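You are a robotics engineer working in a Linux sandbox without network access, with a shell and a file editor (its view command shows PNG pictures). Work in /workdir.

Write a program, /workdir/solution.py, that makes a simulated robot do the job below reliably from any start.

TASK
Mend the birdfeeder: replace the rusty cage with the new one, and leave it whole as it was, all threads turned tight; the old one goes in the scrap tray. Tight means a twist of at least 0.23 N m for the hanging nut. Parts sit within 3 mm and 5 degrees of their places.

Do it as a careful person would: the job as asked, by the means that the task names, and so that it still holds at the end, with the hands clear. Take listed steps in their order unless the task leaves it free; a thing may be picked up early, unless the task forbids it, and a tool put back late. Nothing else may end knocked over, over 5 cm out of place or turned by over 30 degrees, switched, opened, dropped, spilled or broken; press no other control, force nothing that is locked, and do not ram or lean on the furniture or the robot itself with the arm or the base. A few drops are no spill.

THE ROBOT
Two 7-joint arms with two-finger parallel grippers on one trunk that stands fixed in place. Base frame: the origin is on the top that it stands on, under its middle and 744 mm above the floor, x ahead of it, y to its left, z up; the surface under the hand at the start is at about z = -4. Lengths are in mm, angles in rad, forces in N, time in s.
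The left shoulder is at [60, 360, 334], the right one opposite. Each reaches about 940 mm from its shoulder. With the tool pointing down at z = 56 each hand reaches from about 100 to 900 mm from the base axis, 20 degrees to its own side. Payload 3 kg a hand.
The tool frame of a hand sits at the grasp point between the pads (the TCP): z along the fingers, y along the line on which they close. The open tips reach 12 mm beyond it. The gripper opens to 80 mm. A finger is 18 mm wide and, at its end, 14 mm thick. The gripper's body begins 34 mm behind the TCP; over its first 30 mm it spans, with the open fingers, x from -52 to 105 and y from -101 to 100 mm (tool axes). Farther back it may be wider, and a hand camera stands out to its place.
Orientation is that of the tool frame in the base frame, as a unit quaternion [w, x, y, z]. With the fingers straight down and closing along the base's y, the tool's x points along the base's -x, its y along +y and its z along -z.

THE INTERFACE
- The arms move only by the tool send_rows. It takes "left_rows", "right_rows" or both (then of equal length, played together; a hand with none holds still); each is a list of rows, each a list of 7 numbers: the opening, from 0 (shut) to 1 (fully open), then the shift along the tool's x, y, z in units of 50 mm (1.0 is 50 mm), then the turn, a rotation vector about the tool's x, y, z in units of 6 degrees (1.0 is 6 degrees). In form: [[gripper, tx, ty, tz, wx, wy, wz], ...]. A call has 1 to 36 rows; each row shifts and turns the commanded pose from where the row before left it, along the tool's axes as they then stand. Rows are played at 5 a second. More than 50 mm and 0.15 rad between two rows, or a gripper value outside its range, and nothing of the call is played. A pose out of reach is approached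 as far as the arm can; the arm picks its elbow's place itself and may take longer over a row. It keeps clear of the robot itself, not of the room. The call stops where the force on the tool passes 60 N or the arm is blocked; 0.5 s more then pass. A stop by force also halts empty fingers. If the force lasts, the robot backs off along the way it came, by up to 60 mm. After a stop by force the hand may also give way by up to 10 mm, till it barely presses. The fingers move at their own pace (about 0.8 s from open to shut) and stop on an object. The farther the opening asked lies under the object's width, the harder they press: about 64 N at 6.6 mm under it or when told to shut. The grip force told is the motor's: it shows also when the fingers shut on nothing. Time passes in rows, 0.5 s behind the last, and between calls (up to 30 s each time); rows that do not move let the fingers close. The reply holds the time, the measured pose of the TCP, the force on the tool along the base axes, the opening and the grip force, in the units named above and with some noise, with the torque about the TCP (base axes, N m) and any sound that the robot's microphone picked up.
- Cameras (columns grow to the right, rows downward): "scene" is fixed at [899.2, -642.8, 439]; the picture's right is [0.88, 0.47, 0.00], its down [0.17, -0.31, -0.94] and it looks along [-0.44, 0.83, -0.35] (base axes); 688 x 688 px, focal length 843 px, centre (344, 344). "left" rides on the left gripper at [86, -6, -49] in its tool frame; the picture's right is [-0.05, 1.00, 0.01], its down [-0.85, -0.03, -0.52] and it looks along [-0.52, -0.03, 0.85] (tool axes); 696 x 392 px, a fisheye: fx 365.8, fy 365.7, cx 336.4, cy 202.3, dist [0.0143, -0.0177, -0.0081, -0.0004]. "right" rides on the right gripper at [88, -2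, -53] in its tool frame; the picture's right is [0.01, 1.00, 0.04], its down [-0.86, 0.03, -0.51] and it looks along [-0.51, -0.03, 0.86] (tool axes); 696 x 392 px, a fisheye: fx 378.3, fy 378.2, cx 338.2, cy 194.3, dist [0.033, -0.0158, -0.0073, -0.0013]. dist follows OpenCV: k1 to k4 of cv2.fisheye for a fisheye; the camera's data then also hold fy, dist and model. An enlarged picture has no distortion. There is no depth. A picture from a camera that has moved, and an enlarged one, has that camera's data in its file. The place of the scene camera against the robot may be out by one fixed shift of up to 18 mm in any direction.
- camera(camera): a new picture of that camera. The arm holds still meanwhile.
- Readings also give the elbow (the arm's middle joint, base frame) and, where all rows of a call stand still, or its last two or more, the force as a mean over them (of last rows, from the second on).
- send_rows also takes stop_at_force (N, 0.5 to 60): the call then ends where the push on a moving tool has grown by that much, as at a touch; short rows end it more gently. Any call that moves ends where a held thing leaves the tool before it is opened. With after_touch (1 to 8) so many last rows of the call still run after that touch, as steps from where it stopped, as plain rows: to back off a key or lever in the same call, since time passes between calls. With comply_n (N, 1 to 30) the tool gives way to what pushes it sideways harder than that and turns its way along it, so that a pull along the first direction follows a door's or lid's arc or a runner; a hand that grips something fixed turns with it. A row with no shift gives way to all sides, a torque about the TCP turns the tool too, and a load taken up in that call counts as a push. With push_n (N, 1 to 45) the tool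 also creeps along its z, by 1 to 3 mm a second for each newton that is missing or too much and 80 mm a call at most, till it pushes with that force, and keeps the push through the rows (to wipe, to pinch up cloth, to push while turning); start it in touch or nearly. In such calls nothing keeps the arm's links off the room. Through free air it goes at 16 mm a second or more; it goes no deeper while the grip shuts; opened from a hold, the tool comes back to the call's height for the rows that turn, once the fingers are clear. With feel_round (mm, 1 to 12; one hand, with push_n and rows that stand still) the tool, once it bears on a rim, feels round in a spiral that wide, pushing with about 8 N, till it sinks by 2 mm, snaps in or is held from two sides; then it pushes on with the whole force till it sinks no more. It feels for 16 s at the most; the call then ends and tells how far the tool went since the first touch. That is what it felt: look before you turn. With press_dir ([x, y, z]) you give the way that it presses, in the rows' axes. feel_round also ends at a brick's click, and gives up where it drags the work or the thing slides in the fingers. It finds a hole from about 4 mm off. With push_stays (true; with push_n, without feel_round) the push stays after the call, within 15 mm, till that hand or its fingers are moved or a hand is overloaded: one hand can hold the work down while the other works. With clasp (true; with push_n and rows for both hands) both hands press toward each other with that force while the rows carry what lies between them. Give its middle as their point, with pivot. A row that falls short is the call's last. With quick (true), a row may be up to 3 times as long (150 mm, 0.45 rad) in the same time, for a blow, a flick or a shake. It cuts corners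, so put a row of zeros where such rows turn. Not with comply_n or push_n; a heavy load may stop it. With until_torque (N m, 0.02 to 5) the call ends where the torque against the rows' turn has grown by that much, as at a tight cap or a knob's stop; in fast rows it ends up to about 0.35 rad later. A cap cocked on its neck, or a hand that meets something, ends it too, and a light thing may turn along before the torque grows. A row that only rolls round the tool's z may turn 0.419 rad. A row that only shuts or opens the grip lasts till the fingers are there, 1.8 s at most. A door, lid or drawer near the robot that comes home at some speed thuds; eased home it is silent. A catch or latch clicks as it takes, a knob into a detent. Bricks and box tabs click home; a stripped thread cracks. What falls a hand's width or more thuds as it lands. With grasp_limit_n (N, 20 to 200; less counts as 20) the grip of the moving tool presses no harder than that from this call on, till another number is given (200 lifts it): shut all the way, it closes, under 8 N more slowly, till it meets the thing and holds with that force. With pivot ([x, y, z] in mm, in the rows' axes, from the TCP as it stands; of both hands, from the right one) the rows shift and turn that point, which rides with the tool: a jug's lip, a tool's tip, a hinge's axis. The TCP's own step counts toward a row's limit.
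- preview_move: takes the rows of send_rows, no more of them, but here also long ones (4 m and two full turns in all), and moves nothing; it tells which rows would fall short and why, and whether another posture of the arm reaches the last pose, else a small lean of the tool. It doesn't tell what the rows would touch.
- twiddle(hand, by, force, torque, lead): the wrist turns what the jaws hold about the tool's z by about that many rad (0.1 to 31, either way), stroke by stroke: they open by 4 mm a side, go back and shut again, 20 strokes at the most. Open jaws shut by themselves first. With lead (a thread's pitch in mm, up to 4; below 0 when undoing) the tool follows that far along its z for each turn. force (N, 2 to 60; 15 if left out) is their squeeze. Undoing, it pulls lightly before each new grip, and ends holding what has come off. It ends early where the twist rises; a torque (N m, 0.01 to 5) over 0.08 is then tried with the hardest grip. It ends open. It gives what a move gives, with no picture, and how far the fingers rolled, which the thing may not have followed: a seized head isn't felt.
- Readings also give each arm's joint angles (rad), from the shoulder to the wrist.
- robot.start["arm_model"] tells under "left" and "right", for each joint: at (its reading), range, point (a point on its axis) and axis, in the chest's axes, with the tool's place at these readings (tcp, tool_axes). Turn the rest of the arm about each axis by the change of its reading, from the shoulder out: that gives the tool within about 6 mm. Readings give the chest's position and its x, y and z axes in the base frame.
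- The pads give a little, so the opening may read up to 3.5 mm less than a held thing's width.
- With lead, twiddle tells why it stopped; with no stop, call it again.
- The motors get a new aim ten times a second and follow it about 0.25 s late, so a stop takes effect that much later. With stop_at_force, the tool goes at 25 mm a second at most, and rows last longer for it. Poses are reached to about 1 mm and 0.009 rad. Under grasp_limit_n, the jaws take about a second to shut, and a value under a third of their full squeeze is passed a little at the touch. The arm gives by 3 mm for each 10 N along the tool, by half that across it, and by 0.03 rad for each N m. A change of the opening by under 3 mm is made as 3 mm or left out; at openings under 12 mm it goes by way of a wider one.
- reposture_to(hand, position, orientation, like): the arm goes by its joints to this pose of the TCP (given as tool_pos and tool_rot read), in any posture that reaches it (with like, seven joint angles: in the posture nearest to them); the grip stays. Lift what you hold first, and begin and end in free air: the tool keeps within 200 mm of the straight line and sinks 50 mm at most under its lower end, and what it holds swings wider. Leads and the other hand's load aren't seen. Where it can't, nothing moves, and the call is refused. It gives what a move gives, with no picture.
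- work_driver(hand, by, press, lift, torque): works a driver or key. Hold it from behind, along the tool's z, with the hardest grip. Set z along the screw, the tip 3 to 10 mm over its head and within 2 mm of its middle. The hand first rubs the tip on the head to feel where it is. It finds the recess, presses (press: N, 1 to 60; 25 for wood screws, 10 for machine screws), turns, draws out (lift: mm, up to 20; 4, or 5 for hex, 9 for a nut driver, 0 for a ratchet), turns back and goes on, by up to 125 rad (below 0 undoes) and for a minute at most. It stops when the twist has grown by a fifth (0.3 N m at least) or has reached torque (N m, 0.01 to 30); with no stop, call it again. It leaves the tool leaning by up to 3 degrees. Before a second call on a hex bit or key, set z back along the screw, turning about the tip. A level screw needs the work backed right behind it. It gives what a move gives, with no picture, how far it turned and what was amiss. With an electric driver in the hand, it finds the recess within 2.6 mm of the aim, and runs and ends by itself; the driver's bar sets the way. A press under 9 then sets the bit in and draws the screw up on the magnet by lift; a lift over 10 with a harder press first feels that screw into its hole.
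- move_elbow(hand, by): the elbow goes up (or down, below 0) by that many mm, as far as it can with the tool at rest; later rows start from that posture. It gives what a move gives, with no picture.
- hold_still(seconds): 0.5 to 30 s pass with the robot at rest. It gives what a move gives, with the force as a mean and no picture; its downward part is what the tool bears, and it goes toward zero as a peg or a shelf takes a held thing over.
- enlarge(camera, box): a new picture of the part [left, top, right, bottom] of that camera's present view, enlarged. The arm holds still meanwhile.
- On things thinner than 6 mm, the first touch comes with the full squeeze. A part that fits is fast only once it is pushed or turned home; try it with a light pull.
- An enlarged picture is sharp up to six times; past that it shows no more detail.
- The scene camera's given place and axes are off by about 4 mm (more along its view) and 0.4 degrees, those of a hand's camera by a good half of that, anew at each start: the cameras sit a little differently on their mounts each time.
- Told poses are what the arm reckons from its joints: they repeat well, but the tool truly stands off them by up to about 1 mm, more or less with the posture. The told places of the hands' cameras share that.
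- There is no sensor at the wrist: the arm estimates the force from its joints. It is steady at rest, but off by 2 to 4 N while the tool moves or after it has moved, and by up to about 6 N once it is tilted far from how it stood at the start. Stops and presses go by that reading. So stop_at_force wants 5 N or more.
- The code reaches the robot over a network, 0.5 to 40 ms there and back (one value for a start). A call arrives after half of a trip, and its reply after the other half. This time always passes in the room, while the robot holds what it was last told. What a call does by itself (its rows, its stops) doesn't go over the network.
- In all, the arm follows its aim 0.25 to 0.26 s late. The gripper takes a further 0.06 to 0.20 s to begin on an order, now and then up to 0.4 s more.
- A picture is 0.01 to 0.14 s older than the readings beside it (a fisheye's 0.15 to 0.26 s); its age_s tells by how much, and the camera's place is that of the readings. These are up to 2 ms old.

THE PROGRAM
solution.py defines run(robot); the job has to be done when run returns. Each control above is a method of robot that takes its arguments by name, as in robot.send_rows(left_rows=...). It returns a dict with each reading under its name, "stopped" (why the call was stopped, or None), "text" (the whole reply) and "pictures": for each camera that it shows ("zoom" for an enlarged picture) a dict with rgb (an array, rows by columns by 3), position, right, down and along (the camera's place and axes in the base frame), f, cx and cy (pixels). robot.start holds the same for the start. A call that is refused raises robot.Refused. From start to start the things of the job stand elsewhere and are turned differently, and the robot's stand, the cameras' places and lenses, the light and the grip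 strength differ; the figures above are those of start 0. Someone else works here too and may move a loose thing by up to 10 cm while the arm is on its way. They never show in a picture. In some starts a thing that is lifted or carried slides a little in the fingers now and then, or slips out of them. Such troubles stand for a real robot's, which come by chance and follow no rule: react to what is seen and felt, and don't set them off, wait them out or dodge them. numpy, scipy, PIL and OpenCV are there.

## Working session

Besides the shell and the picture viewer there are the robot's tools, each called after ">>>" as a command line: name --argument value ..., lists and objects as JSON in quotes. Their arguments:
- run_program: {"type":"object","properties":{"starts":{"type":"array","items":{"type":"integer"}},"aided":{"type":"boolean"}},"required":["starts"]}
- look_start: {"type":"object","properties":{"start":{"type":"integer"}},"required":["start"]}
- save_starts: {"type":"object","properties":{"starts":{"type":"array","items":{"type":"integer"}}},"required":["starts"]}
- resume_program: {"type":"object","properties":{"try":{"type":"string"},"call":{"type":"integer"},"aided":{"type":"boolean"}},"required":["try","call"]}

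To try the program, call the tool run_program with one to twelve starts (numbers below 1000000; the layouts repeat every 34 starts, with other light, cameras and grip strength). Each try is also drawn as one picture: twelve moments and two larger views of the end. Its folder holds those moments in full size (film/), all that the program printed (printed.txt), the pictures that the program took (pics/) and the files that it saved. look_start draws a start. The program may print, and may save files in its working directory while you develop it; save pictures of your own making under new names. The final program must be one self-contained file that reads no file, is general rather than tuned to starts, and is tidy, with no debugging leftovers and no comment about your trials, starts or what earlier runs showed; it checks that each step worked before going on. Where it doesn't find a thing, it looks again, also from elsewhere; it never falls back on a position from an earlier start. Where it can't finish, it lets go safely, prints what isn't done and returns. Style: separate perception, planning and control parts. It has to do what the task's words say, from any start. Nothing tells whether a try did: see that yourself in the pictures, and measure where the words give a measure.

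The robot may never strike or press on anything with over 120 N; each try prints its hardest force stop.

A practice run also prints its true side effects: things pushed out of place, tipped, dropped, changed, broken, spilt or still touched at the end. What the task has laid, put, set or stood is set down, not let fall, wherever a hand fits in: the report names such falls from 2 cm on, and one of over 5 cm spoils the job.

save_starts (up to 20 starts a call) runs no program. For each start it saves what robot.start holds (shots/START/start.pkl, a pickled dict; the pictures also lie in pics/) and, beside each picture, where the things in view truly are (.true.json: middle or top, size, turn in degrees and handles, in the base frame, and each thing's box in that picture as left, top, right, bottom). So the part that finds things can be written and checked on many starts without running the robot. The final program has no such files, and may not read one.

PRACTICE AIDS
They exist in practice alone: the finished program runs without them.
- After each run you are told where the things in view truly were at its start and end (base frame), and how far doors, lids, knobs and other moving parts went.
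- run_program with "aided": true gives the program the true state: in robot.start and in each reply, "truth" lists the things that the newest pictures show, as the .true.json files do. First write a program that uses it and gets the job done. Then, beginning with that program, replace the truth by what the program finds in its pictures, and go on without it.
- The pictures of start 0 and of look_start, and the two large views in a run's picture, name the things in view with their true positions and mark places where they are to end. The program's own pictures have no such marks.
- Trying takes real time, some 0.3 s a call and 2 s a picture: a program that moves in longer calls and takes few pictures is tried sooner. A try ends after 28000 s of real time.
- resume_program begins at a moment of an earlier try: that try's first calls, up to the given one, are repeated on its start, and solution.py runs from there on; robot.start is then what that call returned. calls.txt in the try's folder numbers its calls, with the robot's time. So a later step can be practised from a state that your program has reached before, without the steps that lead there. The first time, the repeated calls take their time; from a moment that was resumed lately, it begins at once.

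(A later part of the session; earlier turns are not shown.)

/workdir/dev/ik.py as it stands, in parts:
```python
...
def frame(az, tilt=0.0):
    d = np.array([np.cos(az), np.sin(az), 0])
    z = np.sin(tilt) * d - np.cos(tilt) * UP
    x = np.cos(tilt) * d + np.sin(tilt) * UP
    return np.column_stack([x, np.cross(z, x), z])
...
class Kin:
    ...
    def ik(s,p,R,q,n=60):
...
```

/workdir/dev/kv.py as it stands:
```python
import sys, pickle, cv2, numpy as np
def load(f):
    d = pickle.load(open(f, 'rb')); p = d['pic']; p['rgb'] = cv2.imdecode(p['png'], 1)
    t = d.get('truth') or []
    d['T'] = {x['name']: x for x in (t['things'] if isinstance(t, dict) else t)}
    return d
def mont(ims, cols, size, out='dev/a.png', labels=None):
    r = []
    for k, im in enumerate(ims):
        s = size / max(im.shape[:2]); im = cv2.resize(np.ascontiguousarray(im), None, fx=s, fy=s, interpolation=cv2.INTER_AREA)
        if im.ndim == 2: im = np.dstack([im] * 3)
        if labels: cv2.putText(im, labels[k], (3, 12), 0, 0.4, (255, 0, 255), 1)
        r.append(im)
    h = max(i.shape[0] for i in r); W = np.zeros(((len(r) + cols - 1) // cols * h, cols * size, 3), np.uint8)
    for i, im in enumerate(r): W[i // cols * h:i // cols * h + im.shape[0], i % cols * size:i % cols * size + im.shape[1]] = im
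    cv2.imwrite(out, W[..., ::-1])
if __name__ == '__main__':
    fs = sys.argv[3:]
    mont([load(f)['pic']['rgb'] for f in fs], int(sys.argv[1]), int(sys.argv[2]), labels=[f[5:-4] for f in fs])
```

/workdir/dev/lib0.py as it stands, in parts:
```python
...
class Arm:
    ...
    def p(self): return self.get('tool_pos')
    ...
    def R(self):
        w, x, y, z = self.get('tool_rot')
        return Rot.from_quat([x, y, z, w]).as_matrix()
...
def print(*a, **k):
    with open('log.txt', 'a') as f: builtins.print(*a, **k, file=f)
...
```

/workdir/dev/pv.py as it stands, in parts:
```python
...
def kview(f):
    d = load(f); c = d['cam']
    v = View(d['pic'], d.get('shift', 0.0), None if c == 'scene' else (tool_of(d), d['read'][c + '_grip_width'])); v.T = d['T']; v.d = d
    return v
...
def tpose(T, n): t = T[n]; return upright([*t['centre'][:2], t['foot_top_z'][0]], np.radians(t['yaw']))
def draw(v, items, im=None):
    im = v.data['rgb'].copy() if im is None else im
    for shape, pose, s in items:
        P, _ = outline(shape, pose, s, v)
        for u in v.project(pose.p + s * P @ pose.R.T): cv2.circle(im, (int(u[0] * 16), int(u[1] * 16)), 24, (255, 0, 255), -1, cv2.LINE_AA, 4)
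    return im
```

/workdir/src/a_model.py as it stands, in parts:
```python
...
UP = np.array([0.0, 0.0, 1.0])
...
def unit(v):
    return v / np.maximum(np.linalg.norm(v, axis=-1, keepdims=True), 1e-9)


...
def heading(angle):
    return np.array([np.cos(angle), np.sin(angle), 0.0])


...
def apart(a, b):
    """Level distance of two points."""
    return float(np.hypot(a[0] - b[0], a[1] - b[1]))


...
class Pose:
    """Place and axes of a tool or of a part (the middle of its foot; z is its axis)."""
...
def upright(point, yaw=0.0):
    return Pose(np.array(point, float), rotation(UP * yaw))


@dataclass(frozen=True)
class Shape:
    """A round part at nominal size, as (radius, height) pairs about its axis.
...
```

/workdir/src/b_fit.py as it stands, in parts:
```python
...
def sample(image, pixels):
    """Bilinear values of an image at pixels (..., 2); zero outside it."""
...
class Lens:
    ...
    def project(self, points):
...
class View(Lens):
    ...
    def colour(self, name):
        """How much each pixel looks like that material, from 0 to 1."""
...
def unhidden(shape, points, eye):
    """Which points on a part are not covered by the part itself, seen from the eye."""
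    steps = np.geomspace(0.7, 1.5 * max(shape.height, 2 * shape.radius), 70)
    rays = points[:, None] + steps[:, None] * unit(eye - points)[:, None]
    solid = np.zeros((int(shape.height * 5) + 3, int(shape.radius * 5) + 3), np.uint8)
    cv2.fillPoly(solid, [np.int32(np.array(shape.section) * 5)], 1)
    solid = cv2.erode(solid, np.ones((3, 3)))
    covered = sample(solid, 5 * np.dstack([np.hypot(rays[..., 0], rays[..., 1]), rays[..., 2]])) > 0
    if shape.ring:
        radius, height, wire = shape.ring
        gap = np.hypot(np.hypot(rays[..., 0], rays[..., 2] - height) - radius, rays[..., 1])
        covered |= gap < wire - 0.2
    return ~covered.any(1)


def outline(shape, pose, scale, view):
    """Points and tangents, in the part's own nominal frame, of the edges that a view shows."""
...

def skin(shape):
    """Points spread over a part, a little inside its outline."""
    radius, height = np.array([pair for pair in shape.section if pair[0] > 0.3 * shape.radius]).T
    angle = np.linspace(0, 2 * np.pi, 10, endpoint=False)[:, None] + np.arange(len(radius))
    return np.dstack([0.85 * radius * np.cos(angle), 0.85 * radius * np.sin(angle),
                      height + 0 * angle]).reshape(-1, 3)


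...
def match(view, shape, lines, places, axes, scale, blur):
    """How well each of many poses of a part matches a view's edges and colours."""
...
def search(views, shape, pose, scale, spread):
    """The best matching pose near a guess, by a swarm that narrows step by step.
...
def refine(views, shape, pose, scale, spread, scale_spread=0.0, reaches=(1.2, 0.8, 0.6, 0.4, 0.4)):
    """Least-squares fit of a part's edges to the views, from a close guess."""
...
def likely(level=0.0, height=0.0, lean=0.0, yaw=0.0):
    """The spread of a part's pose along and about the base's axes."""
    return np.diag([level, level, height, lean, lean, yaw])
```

View /workdir/dev/a.png

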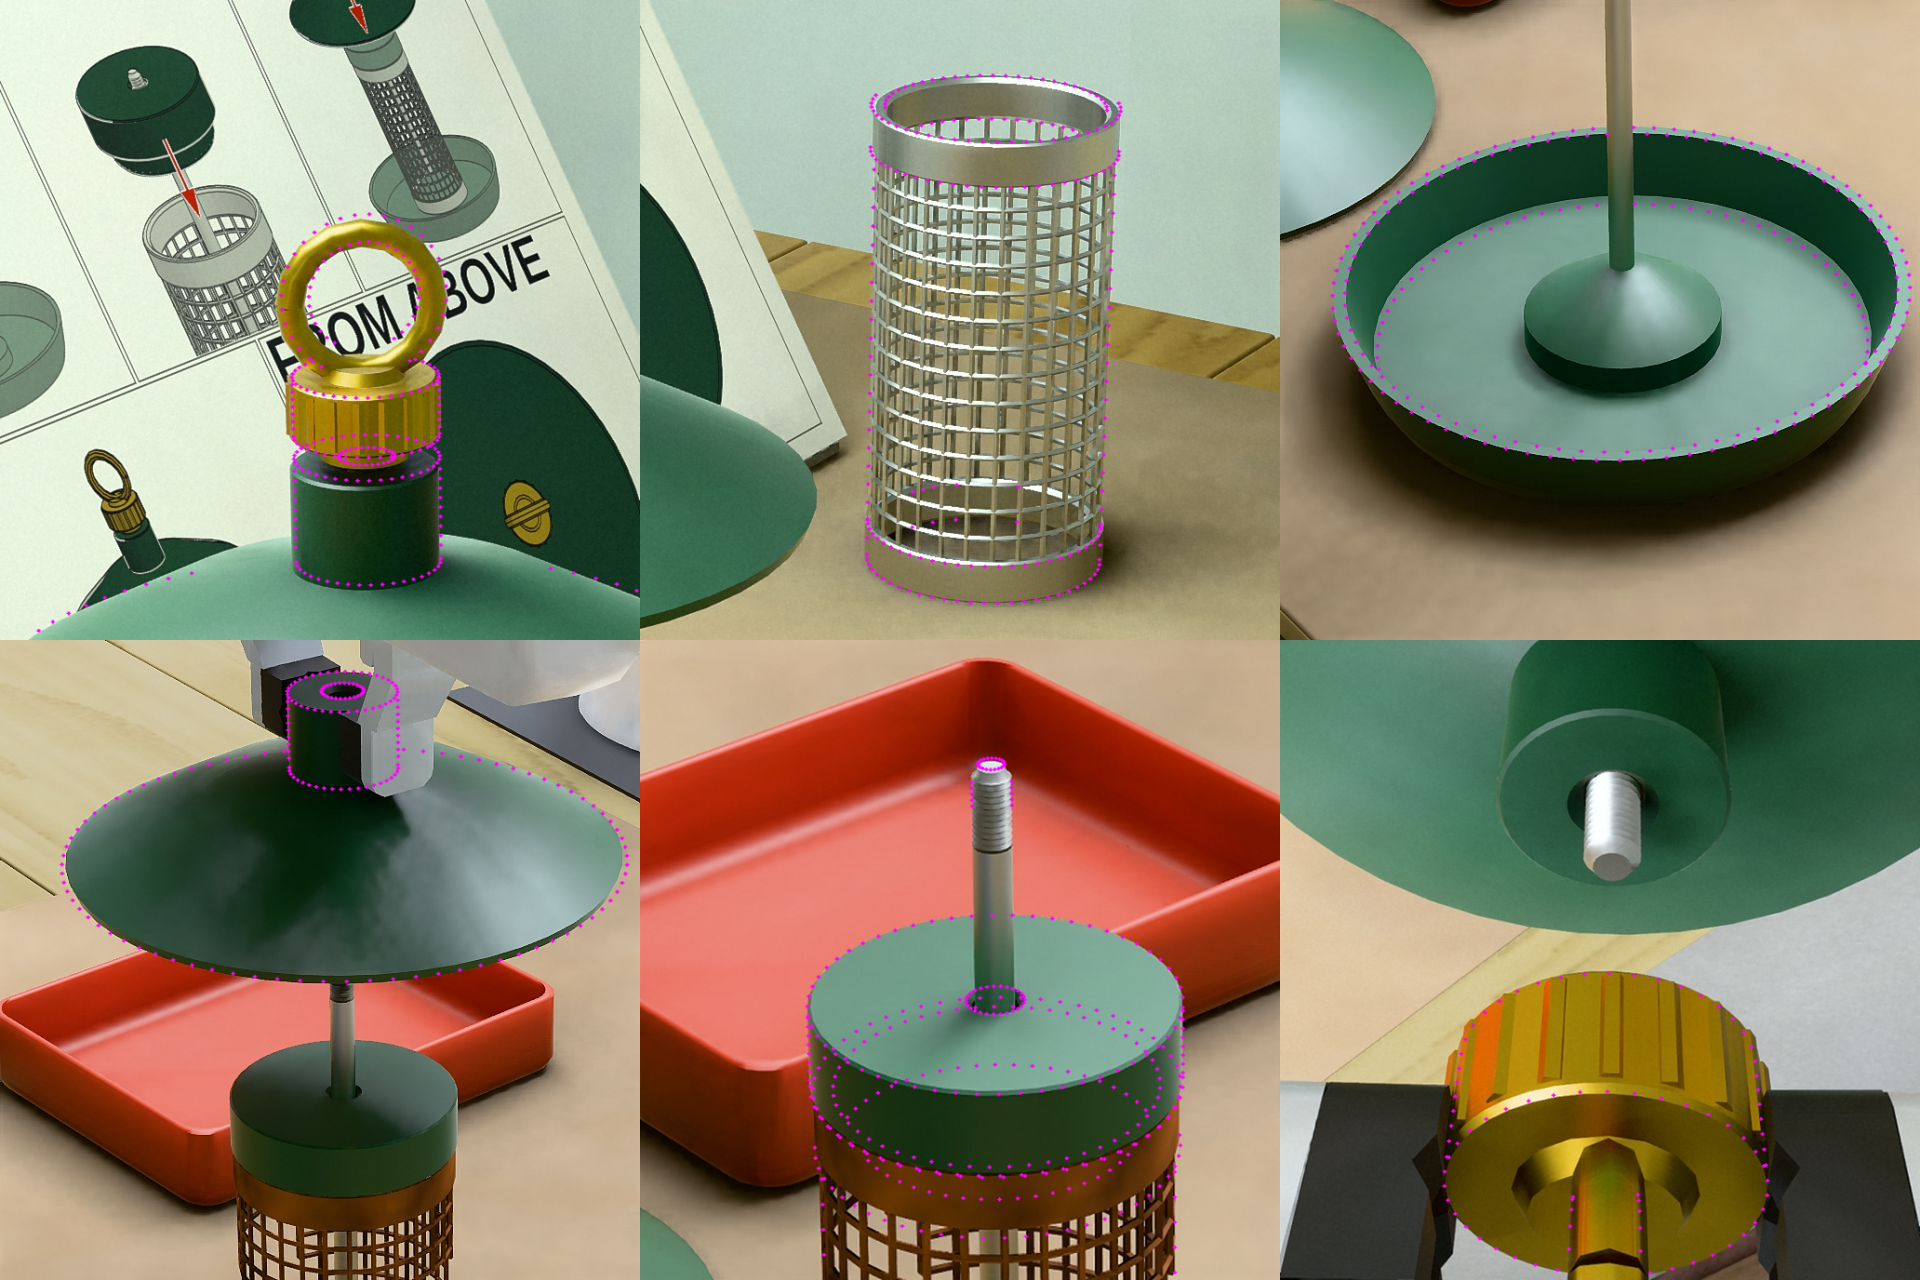

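```bash
cd /workdir && cat > dev/t3.py <<'E'
exec(open('dev/pv.py').read())
ims=[]
for k in (4,10):
    V=[kview(f) for f in sorted(glob.glob(f'runs/010_start{k}/k00[4-6]*'))]
    T=V[0].T|V[1].T|kview(f'runs/010_start{k}/k001_scene.pkl').T; s=T['feeder base']['size'][2]/171
    ims.append(draw(V[0],[(NEW_CAGE,tpose(T,'new cage'),s)]))
    for v in V[1:]:
        ims.append(draw(v,[(HOOD,tpose(T,'green hood'),s),(NUT,tpose(T,'hanging nut'),s)]))
        print({k:x for k,x in v.data.items() if k not in('rgb','png')}, v.size)
mont(ims,3,520)
E
python3 dev/t3.py; cat runs/010_start4/calls.txt | head -16
```

```text
{'position': array([554.2,  65.9, 351.8]), 'right': array([ 0.8 ,  0.6 , -0.03]), 'down': array([ 0.59, -0.79, -0.15]), 'along': array([-0.12,  0.1 , -0.99]), 'f': 819.5, 'cx': 301.5, 'cy': 149.6, 'age_s': 0.181} [696 696]
{'position': array([554. ,  65.8, 351.4]), 'right': array([ 0.8 ,  0.61, -0.03]), 'down': array([ 0.59, -0.79, -0.15]), 'along': array([-0.12,  0.1 , -0.99]), 'f': 1686.0, 'cx': 254.5, 'cy': -208.8, 'age_s': 0.208} [696 696]
{'position': array([544.6,  40.2, 344.3]), 'right': array([ 0.86,  0.51, -0.03]), 'down': array([ 0.5 , -0.85, -0.16]), 'along': array([-0.11,  0.13, -0.99]), 'f': 796.4, 'cx': 326.8, 'cy': 169.4, 'age_s': 0.201} [696 696]
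{'position': array([544.7,  40.3, 344.4]), 'right': array([ 0.86,  0.51, -0.03]), 'down': array([ 0.5 , -0.85, -0.16]), 'along': array([-0.11,  0.13, -0.99]), 'f': 1619.4, 'cx': 321.5, 'cy': -211.4, 'age_s': 0.218} [696 696]
1 1.4 s send_rows
2 2.9 s send_rows
3 2.9 s camera
4 2.9 s camera
5 4.6 s send_rows
6 4.7 s enlarge
7 6.3 s send_rows
8 8.5 s send_rows
9 8.5 s enlarge
10 8.5 s enlarge
11 10.5 s send_rows
12 10.5 s enlarge
13 13.3 s send_rows
14 14.1 s send_rows
15 14.1 s enlarge
16 17.0 s send_rows
```

View /workdir/dev/a.png

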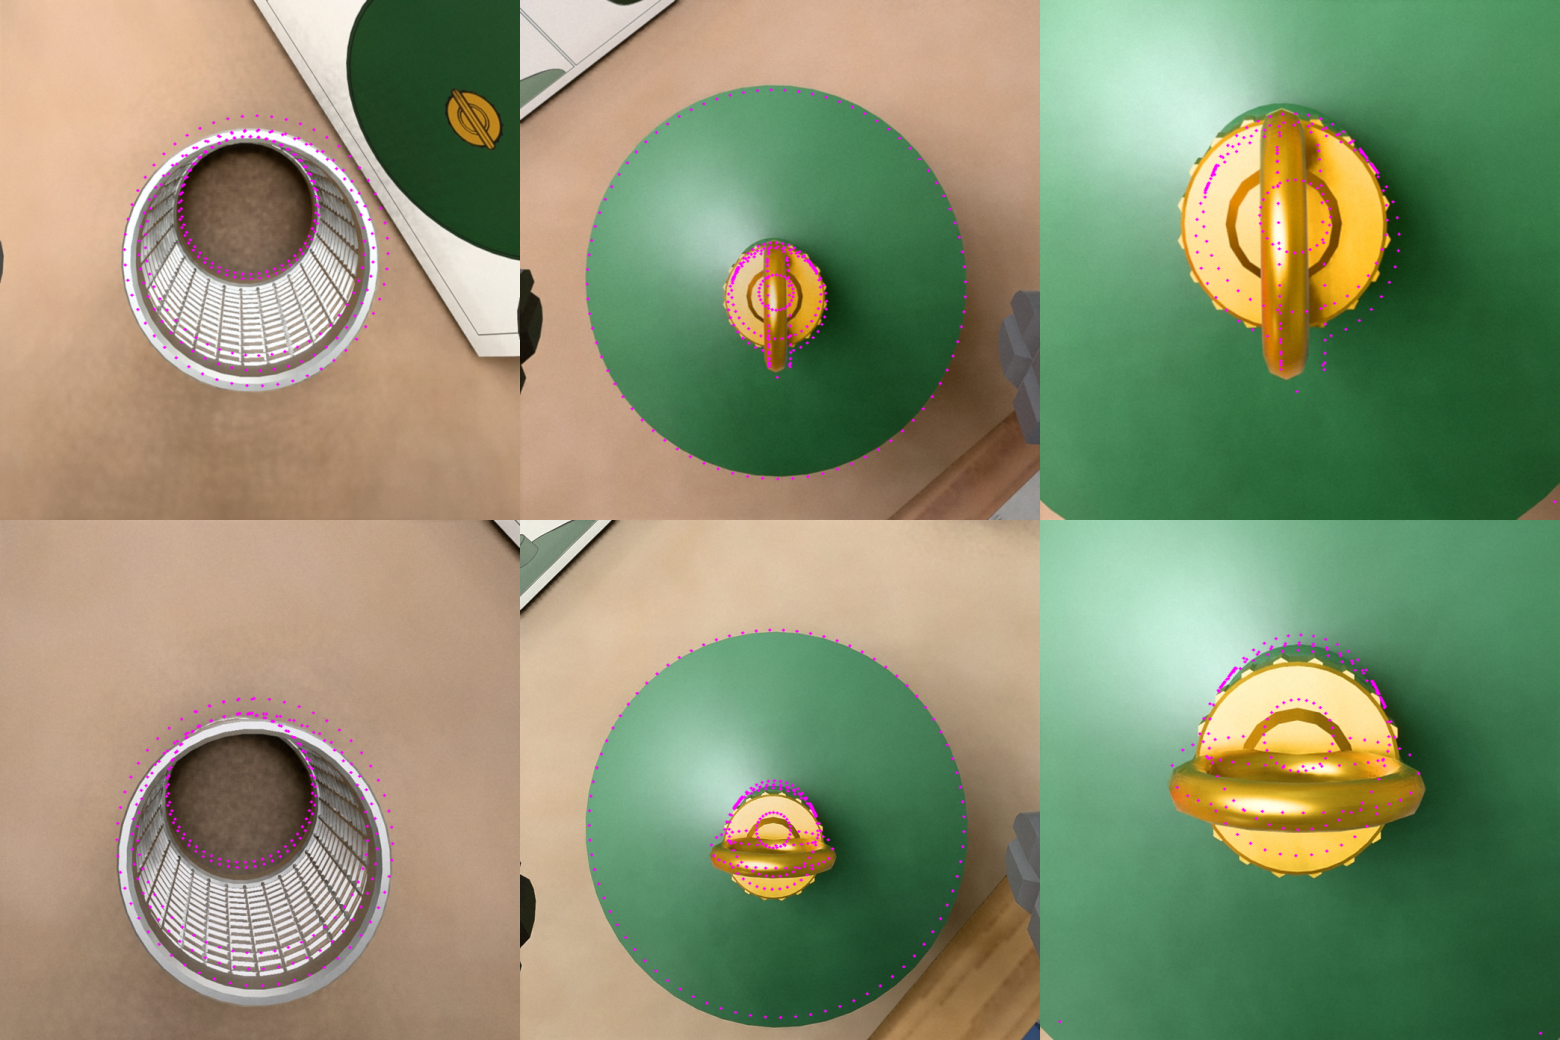

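```bash
cd /workdir && cat dev/ik.py && python3 - <<'E'
import pickle
st=pickle.load(open('shots/0/start.pkl','rb'))
print(st['arm_model']['right']); print(st['text'][-600:])
E
cat runs/010_start4/printed.txt; grep -h "stop=" runs/00[4-9]*/log.txt runs/00[3-9]*/printed.txt | grep -v None | sed 's/.*stop=//' | sort | uniq | head
```

```text
import pickle, json, numpy as np, sys
from scipy.spatial.transform import Rotation as Rot
sys.path.insert(0,'dev')
UP=np.array([0,0,1.])
def frame(az, tilt=0.0):
    d = np.array([np.cos(az), np.sin(az), 0])
    z = np.sin(tilt) * d - np.cos(tilt) * UP
    x = np.cos(tilt) * d + np.sin(tilt) * UP
    return np.column_stack([x, np.cross(z, x), z])
import cv2
def rot(v): return cv2.Rodrigues(np.asarray(v,float))[0]
class Kin:
    def __init__(s, m, chest):
        s.q0=np.array(m['at']); s.rng=np.array(m['range']); s.pt=np.array(m['point'])+chest; s.ax=np.array(m['axis']); s.ax/=np.linalg.norm(s.ax,axis=1)[:,None]
        s.tcp=np.array(m['tcp'])+chest; s.R0=np.array(m['tool_axes']).T
    def fk(s,q):
        R=np.eye(3); t=np.zeros(3); P=[];A=[]
        for i in range(7):
            P.append(R@s.pt[i]+t); A.append(R@s.ax[i])
            Ri=rot(s.ax[i]*(q[i]-s.q0[i])); t=t+R@(s.pt[i]-Ri@s.pt[i]); R=R@Ri
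        return R@s.tcp+t, R@s.R0, np.array(P), np.array(A)
    def ik(s,p,R,q,n=60):
        q=q.copy(); mid=s.rng.mean(1); half=np.diff(s.rng)[:,0]/2
        for it in range(n):
            p1,R1,P,A=s.fk(q)
            e=np.r_[(p-p1)/300, cv2.Rodrigues(R@R1.T)[0][:,0]]
            J=np.vstack([np.cross(A,p1-P).T/300,A.T])
            Jp=J.T@np.linalg.inv(J@J.T+1e-3*np.eye(6))
            u=(q-mid)/half
            dq=Jp@e+(np.eye(7)-Jp@J)@(-0.3*u**5-0.02*u)*(it<n-3)
            q=np.clip(q+dq*min(1,0.3/np.abs(dq).max()),s.rng[:,0]+.02,s.rng[:,1]-.02)
        return q,np.linalg.norm(e)<0.01
if __name__=='__main__':
    np.set_printoptions(precision=2,suppress=True,linewidth=150)
    st=pickle.load(open('shots/0/start.pkl','rb'))
    for side,pts,azs in (('right',[(482,106),(577,114),(540,-40),(330,-150),(450,-230),(600,-200)],range(90,480,30)),('left',[(482,106),(550,-40),(577,114),(430,222),(463,349),(638,289)],range(-120,300,30))):
        K=Kin(st['arm_model'][side],np.array([0,0,334.]))
        print(side,'      ',' '.join(f'{a:5d}' for a in azs))
        for x,y in pts:
          for z in (20,120,300):
            out=[]
            for az in azs:
                q=K.q0; ok=True
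                for k in np.linspace(0.1,1,10):
                    q,o=K.ik(K.tcp*(1-k)+k*np.array([x,y,z]),frame(np.radians(180+(az-180)*k),np.radians(45)*k),q,10)
                m=np.min(np.minimum(q-K.rng[:,0],K.rng[:,1]-q))
                out.append(f'{m:5.2f}' if o else '    -')
            print(f'{x:4d}{y:5d}{z:4d}',' '.join(out))
{'at': [0.33283, -0.04992, 0.07924, 1.91899, 0.00401, 1.27235, 0.41155], 'range': [[-2.86234, 2.86234], [-1.72788, 1.72788], [-2.86234, 2.86234], [0.10472, 3.03687], [-2.86234, 2.86234], [-0.57596, 3.12414], [-3.64774, 2.07694]], 'point': [[60.0, -360.0, 0.0], [60.0, -360.0, 0.0], [45.1, -365.2, 315.6], [120.6, -332.1, 319.7], [479.2, -175.6, 285.7], [479.2, -175.6, 285.7], [559.9, -140.5, 178.7]], 'axis': [[0.0, 0.0, 1.0], [-0.3267, 0.9451, 0.0], [-0.0472, -0.0163, 0.9988], [-0.4004, 0.9163, -0.004], [0.8763, 0.3816, -0.294], [-0.3993, 0.9168, -0.0001], [0.0001, -0.0001, -1.0]], 'slides': [False, False, False, False, False, False, False], 'tcp': [559.9, -140.5, 78.7], 'tool_axes': [[-1.0, 0.0007, -0.0001], [0.0007, 1.0, -0.0001], [0.0001, -0.0001, -1.0]]}
0.0, 0.0, 0.0]
left_wrist_torque: [0.0, 0.0, 0.0]
left_grip_width: 80.0
left_grip_force: 0.0
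left_joint angles: [0.164, -0.251, 0.093, 2.161, 0.024, 1.23, 0.246]
left_elbow: [60.0, 352.0, 660.9]
right_tool_pos: [559.7, -140.8, 412.7]
right_tool_rot: [0.0, 0.001, 1.0, 0.0]
right_wrist_force: [0.0, 0.0, 0.0]
right_wrist_torque: [0.0, 0.0, 0.0]
right_grip_width: 80.0
right_grip_force: 0.1
right_joint angles: [0.333, -0.051, 0.079, 1.92, 0.003, 1.272, 0.412]
right_elbow: [119.8, -332.0, 654.0]
chest position: [0.0, -0.0, 334.1]
chest axes: [[1.0, -0.0004, 0.0], [0.0004, 1.0, 0.0], [0.0, 0.0, 1.0]]
stopped in row 10 (right hand): the force on the tool changed by as much as was asked; the
stopped in row 11 (right hand): the force on the tool changed by as much as was asked; the commanded pose now lies on the row's line, as far along as the tool got
stopped in row 11 (right hand): the torque grew by the amount asked; the commanded pose is
stopped in row 12 (right hand): the force on the tool changed by as much as was asked; the commanded pose now lies on the row's line, as far along as the tool got
stopped in row 13 (right hand): the force on the tool changed by as much as was asked; the commanded pose now lies on the row's line, as far along as the tool got
stopped in row 18 (right hand): the torque grew by the amount asked; the commanded pose is
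stopped in row 29 (left hand): the force on the tool changed by as much as was asked; the commanded pose now lies on the row's line, as far along as the tool got
stopped in row 3 (right hand): the torque grew by the amount asked; the commanded pose is 
stopped in row 33 (right hand): the force on the tool changed by as much as was asked; the
stopped in row 36 (right hand): the force on the tool changed by as much as was asked; the
```

```bash
cd /workdir && cat > dev/t4.py <<'E'
import sys; sys.path.insert(0,'dev')
from ik import *
st=pickle.load(open('shots/0/start.pkl','rb'))
for side,sh,azs in (('right',-360,(80,110,140,170)),('left',360,(170,200,230,260))):
    K=Kin(st['arm_model'][side],np.array([0,0,334.]))
    print(side,azs)
    for x in (250,400,550,700):
        line=[]
        for y in (-450,-200,50,300):
            y=y*(1 if side=='right' else -1); out=[]
            for az in azs:
                q=K.q0; p=np.array([x,y,25.])
                for k in np.linspace(0.17,1,6):
                    q,o=K.ik(K.tcp*(1-k)+k*p,frame(np.radians(180+(az-180)*k),np.radians(45)*k),q,10)
                m=np.min(np.minimum(q-K.rng[:,0],K.rng[:,1]-q))
                w=np.linalg.norm(p-207*frame(np.radians(az),np.pi/4)[:,2]-[60,sh,334])
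                out.append(f'{w:3.0f}'+('+' if o and m>.15 else '~' if o else '-'))
            line.append(f'({x},{y}) '+' '.join(out))
        print(' | '.join(line))
E
timeout 200 python3 dev/t4.py
```

```text
right (80, 110, 140, 170)
(250,-450) 329+ 369+ 389+ 389+ | (250,-200) 232~ 291~ 349+ 395+ | (250,50) 352~ 398+ 466+ 535+ | (250,300) 565+ 598+ 662+ 735+
(400,-450) 425+ 480+ 515+ 524+ | (400,-200) 354+ 423+ 485+ 528+ | (400,50) 443+ 503+ 575+ 639+ | (400,300) 626+ 672+ 742+ 815-
(550,-450) 545+ 608+ 650+ 665+ | (550,-200) 492+ 564+ 627+ 668+ | (550,50) 559+ 626+ 699+ 759+ | (550,300) 713+ 769+ 842- 912-
(700,-450) 677+ 745+ 791+ 809- | (700,-200) 636+ 709+ 772+ 812- | (700,50) 689+ 760+ 832- 888- | (700,300) 819- 881- 955- 1022-
left (170, 200, 230, 260)
(250,450) 377+ 392+ 385+ 357+ | (250,200) 415+ 382+ 331+ 270~ | (250,-50) 572+ 513+ 443+ 379+ | (250,-300) 780+ 711+ 638+ 582+
(400,450) 515+ 524+ 506+ 463+ | (400,200) 543+ 516+ 466+ 400+ | (400,-50) 671+ 620+ 551+ 480+ | (400,-300) 855- 792+ 718+ 653+
(550,450) 658+ 663+ 639+ 589+ | (550,200) 680+ 658+ 608+ 541+ | (550,-50) 786+ 741+ 676+ 602+ | (550,-300) 948- 890- 817- 747+
(700,450) 803- 807- 779+ 724+ | (700,200) 822- 802- 753+ 685+ | (700,-50) 912- 872- 809+ 735+ | (700,-300) 1054- 1002- 930- 858-
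```

```bash
cd /workdir && python3 - <<'E'
import re
s=open('src/a_model.py').read()
i=s.index('@dataclass(frozen=True)\nclass Shape')
s=s[:i]+'''def tool_axes(azimuth, tilt=0.0):
    """Fingers down with the camera toward the azimuth, then swung that way by the tilt."""
    x = np.cos(tilt) * heading(azimuth) + np.sin(tilt) * UP
    z = np.sin(tilt) * heading(azimuth) - np.cos(tilt) * UP
    return np.column_stack([x, np.cross(z, x), z])


@dataclass(frozen=True, eq=False)
class Shape:
    """A round part at nominal size, as (radius, height) pairs about its axis.

    All parts of a feeder share one scale, which is measured.
    """
    name: str
    colour: str
    section: tuple       # outline of the solid's half section
    rims: tuple          # circles that show as edges
    walls: tuple = ()    # (radius, from, to): cylinders whose sides show
    ring: tuple = None   # (radius, height, wire radius) of an eye in its x-z plane
    seat: float = 0.0    # height of its foot in the whole feeder
    waist: float = 0.0   # width where it is gripped
    hold: float = 0.0    # height of the pads' middle when it is carried
    cover: tuple = ()    # half sections of the parts round it, which may hide it

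    @property
    def radius(self):
        return max(r for r, _ in self.section)

    @property
    def height(self):
        return sum(self.ring) if self.ring else max(z for _, z in self.section)

    def among(self, parts):
        """This part as it shows when it is on the rod together with those."""
        return replace(self, cover=tuple(np.array(part.section) + (0, part.seat - self.seat)
                                         for part in parts if part.section != self.section))


BASE = Shape("feeder base", "green",
             section=((0, 0), (62, 0), (69.6, 21.5), (67, 21.5), (60, 5), (23.5, 5), (23.5, 11),
                      (3, 23), (3, 169.5), (1.8, 171), (0, 171)),
             rims=((69.6, 21.5), (67, 21.5), (60, 5), (1.8, 171)), walls=((3, 125, 169),))
ROD = replace(BASE, name="rod", colour=None, rims=((1.8, 171), (3, 169.3)), walls=((3, 162, 169),), hold=166.0)
NEW_CAGE = Shape("new cage", "steel",
                 section=((25.2, 0), (27.4, 0), (27.4, 100.5), (28, 100.5), (28, 111.5), (25.2, 111.5)),
                 rims=((28, 111), (25.2, 111), (25.2, 100.5), (28, 100.5), (25.2, 9), (27.4, 9),
                       (25.2, 0), (27.4, 0)),
                 walls=((27.4, 0, 100),), seat=5.0, waist=56.0, hold=103.0)
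OLD_CAGE = replace(NEW_CAGE, name="rusty cage", colour="rust")
COLLAR = Shape("collar", "green",
               section=((4.2, 0), (22, 0), (24.5, 3), (24.5, 8), (28.7, 8), (28.7, 22.3), (4.2, 22.3)),
               rims=((28.7, 22), (4.2, 22.3), (28.7, 8), (22, 0), (4.2, 0)), walls=((28.7, 8, 22),),
               seat=108.5, waist=57.2, hold=21.0)
HOOD = Shape("hood", "green",
             section=((5, 14.5), (35, 14.5), (67.6, 0), (67.6, 1.5), (13, 25), (13, 44.7), (5, 44.7)),
             rims=((67.6, 1.2), (13, 44.3), (5, 44.7), (13, 25)), walls=((13, 26, 44),),
             seat=116.5, waist=25.8, hold=39.0)
NUT = Shape("hanging nut", "brass",
            section=((0, 0), (8, 0), (8, 4), (13, 4), (13, 15), (7.5, 15), (6.5, 17), (0, 17)),
            rims=((13, 15), (13, 4)), walls=((13.2, 4, 15),), ring=(12.6, 28.7, 2.3),
            seat=161.2, waist=25.8, hold=12.0)
FEEDER = Shape("feeder", "green",
               section=((0, 0), (62, 0), (69.6, 21.5), (67, 21.5), (60, 5), (27.4, 5), (27.4, 130),
                        (67.6, 116.5), (67.6, 118), (13, 141.5), (13, 176), (2, 178), (2, 205), (0, 205)),
               rims=((69.6, 21.5), (67, 21.5), (67.6, 117.7), (13, 141.5)), walls=((13, 142, 176),), hold=118.0)

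NUT_SHOULDER = 17.0      # height of the face that the nut's eye stands on
THREAD_LENGTH = 7.0      # rise of the nut from tight to off
THREAD_PITCH = 1.0
PAD_MIDDLE = 3.0         # how far the pads' middle lies beyond the TCP
FINGER_TIP = 12.0
TRAY_HEIGHT = 30.0
TRAY_FLOOR = 4.0
'''
open('src/a_model.py','w').write(s)

s=open('src/b_fit.py').read()
s=s.replace('''    steps = np.geomspace(0.7, 1.5 * max(shape.height, 2 * shape.radius), 70)
    rays = points[:, None] + steps[:, None] * unit(eye - points)[:, None]
    solid = np.zeros((int(shape.height * 5) + 3, int(shape.radius * 5) + 3), np.uint8)
    cv2.fillPoly(solid, [np.int32(np.array(shape.section) * 5)], 1)
    solid = cv2.erode(solid, np.ones((3, 3)))
    covered = sample(solid, 5 * np.dstack([np.hypot(rays[..., 0], rays[..., 1]), rays[..., 2]])) > 0
''','''    steps = np.cumsum(np.linspace(0.6, 2.0, 180))
    rays = points[:, None] + steps[:, None] * unit(eye - points)[:, None]
    solid = np.zeros((5 * 215, 5 * 75), np.uint8)
    for section in (shape.section, *shape.cover):
        cv2.fillPoly(solid, [np.int32(np.array(section) * 5)], 1)
    solid = cv2.erode(solid, np.ones((3, 3)))
    covered = sample(solid, 5 * np.dstack([np.hypot(rays[..., 0], rays[..., 1]), rays[..., 2]])) > 0
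''')
s=s.replace('''    radius, height = np.array([pair for pair in shape.section if pair[0] > 0.3 * shape.radius]).T
    angle = np.linspace(0, 2 * np.pi, 10, endpoint=False)[:, None] + np.arange(len(radius))
    return np.dstack([0.85 * radius * np.cos(angle), 0.85 * radius * np.sin(angle),
                      height + 0 * angle]).reshape(-1, 3)
''','''    corners = np.array(shape.section, float)
    bands = np.linalg.norm(np.diff(corners, axis=0), axis=1) * (corners[1:, 0] + corners[:-1, 0])
    area = np.cumsum([0, *bands])
    radius, height = (np.interp(np.linspace(0, area[-1], count), area, column) for column in corners.T)
    angle = 2.4 * np.arange(count)
    return np.column_stack([inset * radius * np.cos(angle), inset * radius * np.sin(angle), height])
''').replace('def skin(shape):\n    """Points spread over a part, a little inside its outline."""','def skin(shape, count=60, inset=0.9):\n    """Points spread evenly over a part, a little inside its outline."""')
open('src/b_fit.py','w').write(s)
E
cat > src/c_scene.py <<'E'

CELL = 4.0
GRID = np.dstack(np.meshgrid(np.arange(120, 860, CELL), np.arange(-560, 660, CELL), [0.0], indexing="ij"))


def from_above(view, image, height):
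    """An image of a view, laid out on the grid of a level plane."""
    return sample(image.astype(np.float32), view.project(GRID + height * UP))


def grid_distance(point):
    return np.hypot(GRID[..., 0] - point[0], GRID[..., 1] - point[1])


def disc(radius):
    return cv2.getStructuringElement(cv2.MORPH_ELLIPSE, (2 * int(round(radius / CELL)) + 1,) * 2)


def sweep(views, shape, rest, scale, region, count=3):
    """The best matching places on the grid for a part that rests like `rest`, with their scores."""
    cells = GRID[region] + rest.p
    body = scale * skin(shape, 24) @ rest.R.T
    tint = sum(sample(view.colour(shape.colour), view.project(cells[:, None] + body)).mean(1) for view in views)
    cells = cells[np.argsort(-tint)[:min(int((tint > 0.3).sum()), 6000)]]
    scores = np.zeros(len(cells))
    tiles = (cells[:, :2] // 70) @ [1000, 1]
    for tile in np.unique(tiles):
        places = cells[tiles == tile]
        for view in views:
            lines = outline(shape, Pose(places.mean(0), rest.R), scale, view)
            scores[tiles == tile] += match(view, shape, lines, places, rest.R, scale, 2.0)
    best = []
    while len(best) < count and scores.max(initial=0) > 0:
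        best.append((scores.max(), Pose(cells[scores.argmax()], rest.R)))
        scores[np.linalg.norm(cells - cells[scores.argmax()], axis=1) < 25] = 0
    return best


def find_tray(views, floor):
    """The corners of the scrap tray's rim, or None."""
    red, seen = 0, 0
    for view in views:
        mask = np.uint8(from_above(view, view.colour("red"), floor + TRAY_HEIGHT) > 0.5)
        shown = from_above(view, np.ones(view.size[::-1]), floor + TRAY_HEIGHT) > 0.99
        red, seen = red + mask * shown, seen + shown
    mask = cv2.morphologyEx(np.uint8((red >= seen) & (red > 0)), cv2.MORPH_CLOSE, disc(12))
    blobs = cv2.findContours(mask, cv2.RETR_EXTERNAL, cv2.CHAIN_APPROX_NONE)[0]
    for blob in sorted(blobs, key=cv2.contourArea, reverse=True):
        box = cv2.minAreaRect(GRID[blob[:, 0, 1], blob[:, 0, 0], :2].astype(np.float32))
        if 85 < min(box[1]) < 170 and 130 < max(box[1]) < 230:
            return np.column_stack([cv2.boxPoints(box), np.full(4, floor + TRAY_HEIGHT)])
    return None


def bare_board(views, floor, feeder):
    """The cells that show the smooth, plain board which the feeder stands on."""
    near = (grid_distance(feeder) > 95) & (grid_distance(feeder) < 170)
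    bare = np.zeros(near.shape, bool)
    for view in views:
        tone = cv2.GaussianBlur(view.tone, (0, 0), 0.9)
        slope = np.hypot(cv2.Sobel(tone, cv2.CV_32F, 1, 0), cv2.Sobel(tone, cv2.CV_32F, 0, 1)).max(2) / 8
        slope = from_above(view, cv2.dilate(slope, np.ones((3, 3))), floor)
        hue = from_above(view, -np.diff(tone, axis=2), floor)
        plain = (slope > 0) & (slope < 0.016) & (hue.sum(2) > 0.1)
        if (plain & near).sum() > 100:
            plain &= np.abs(hue - np.median(hue[plain & near], axis=0)).max(2) < 0.075
            bare |= ndimage.binary_opening(plain, disc(8))
    labels = ndimage.label(bare)[0]
    return (labels == np.bincount(labels[near & bare], minlength=1).argmax()) & bare
E
cat > dev/t5.py <<'E'
exec(open('dev/pv.py').read())
ims=[]
for k in (0,2,4,8,10,11,13,14):
    V=[kview(f) for f in sorted(glob.glob(f'runs/010_start{k}/k00[23]*'))]
    T=V[0].T|V[1].T; s=T['feeder base']['size'][2]/171; z0=T['feeder base']['foot_top_z'][0]
    everywhere=np.ones(GRID.shape[:2],bool)
    t=time.time(); c=sweep(V,FEEDER,upright([0,0,3]),1.0,everywhere); b=tpose(T,'feeder base').p
    sp=likely(6,8); F=refine(V,FEEDER,search(V,FEEDER,c[0][1],1.0,sp),1.0,sp,0.06,(6,4,3,2,1.5,1.2))
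    print(k,'feeder',[(round(a,2),round(apart(p.p,b))) for a,p in c],F.pose.p-b,round(F.scale-s,3),round(F.quality,2),round(time.time()-t,1))
    t=time.time(); c=sweep(V,NEW_CAGE,upright([0,0,z0]),s,everywhere)
    print('  cage',[(round(a,2),round(apart(p.p,T['new cage']['centre']))) for a,p in c],round(time.time()-t,1))
    tr=find_tray(V,z0); print('  tray',None if tr is None else tr.mean(0)[:2]-T['scrap tray']['centre'][:2],T['scrap tray']['size'])
    bare=bare_board(V,z0,b)
    A=[from_above(v,v.rgb,z0) for v in V]; im=np.where((GRID[...,1]>b[1])[...,None],A[0],A[1]).astype(np.uint8)
    im=cv2.resize(im,None,fx=2,fy=2); cv2.drawContours(im,cv2.findContours(cv2.resize(np.uint8(bare),None,fx=2,fy=2,interpolation=0),cv2.RETR_LIST,1)[0],-1,(0,0,255),1); ims.append(im)
mont(ims,3,610)
E
python3 dev/t5.py | sed 's/np.float64//g'
```

```text
0 feeder [((1.32), 5), ((1.1), 23), ((1.03), 29)] [ 4.33 -0.23 -4.06] -0.051 0.57 1.2
  cage [((1.4), 1), ((0.79), 234), ((0.74), 24)] 0.8
  tray [-1.77 -3.85] [171.0, 117.0, 30.0]
2 feeder [((1.53), 1), ((0.98), 30), ((0.91), 37)] [ 1.19 -0.45 -3.5 ] 0.01 0.75 1.0
  cage [((1.49), 2), ((0.85), 294), ((0.78), 192)] 0.9
  tray [3.21 0.91] [176.0, 118.0, 29.0]
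4 feeder [((1.72), 1), ((1.13), 26), ((0.93), 26)] [ 2.18  0.35 -3.08] 0.001 0.75 1.0
  cage [((1.68), 3), ((0.92), 632), ((0.82), 669)] 0.9
  tray [2.11 1.86] [162.0, 124.0, 29.0]
8 feeder [((1.33), 4), ((1.15), 24), ((1.13), 33)] [-4.47 -7.15 22.36] -0.049 0.69 1.1
  cage [((1.39), 4), ((0.8), 26), ((0.79), 26)] 0.8
  tray [0.86 4.11] [175.0, 128.0, 31.0]
10 feeder [((1.77), 2), ((0.99), 28), ((0.94), 24)] [0.51 3.91 3.81] -0.004 0.78 1.0
  cage [((1.51), 1), ((0.8), 248), ((0.71), 232)] 0.9
  tray [0.76 5.72] [179.0, 114.0, 28.0]
11 feeder [((1.51), 3), ((0.84), 25), ((0.81), 27)] [-0.65  2.42  0.44] -0.002 0.72 1.1
  cage [((1.6), 4), ((0.81), 170), ((0.81), 30)] 0.9
  tray [-1.35  2.59] [179.0, 126.0, 32.0]
13 feeder [((1.71), 3), ((0.95), 24), ((0.83), 28)] [ 1.26 -0.37 -7.46] 0.007 0.61 1.1
  cage [((1.67), 2), ((0.85), 319), ((0.67), 217)] 0.9
  tray [-0.68  3.11] [165.0, 114.0, 31.0]
14 feeder [((1.39), 6), ((1.0), 31), ((0.9), 27)] [ -0.68  15.27 -24.29] 0.055 0.61 1.1
  cage [((1.66), 2), ((0.98), 321), ((0.91), 193)] 0.9
  tray [0.04 2.58] [176.0, 121.0, 29.0]
```

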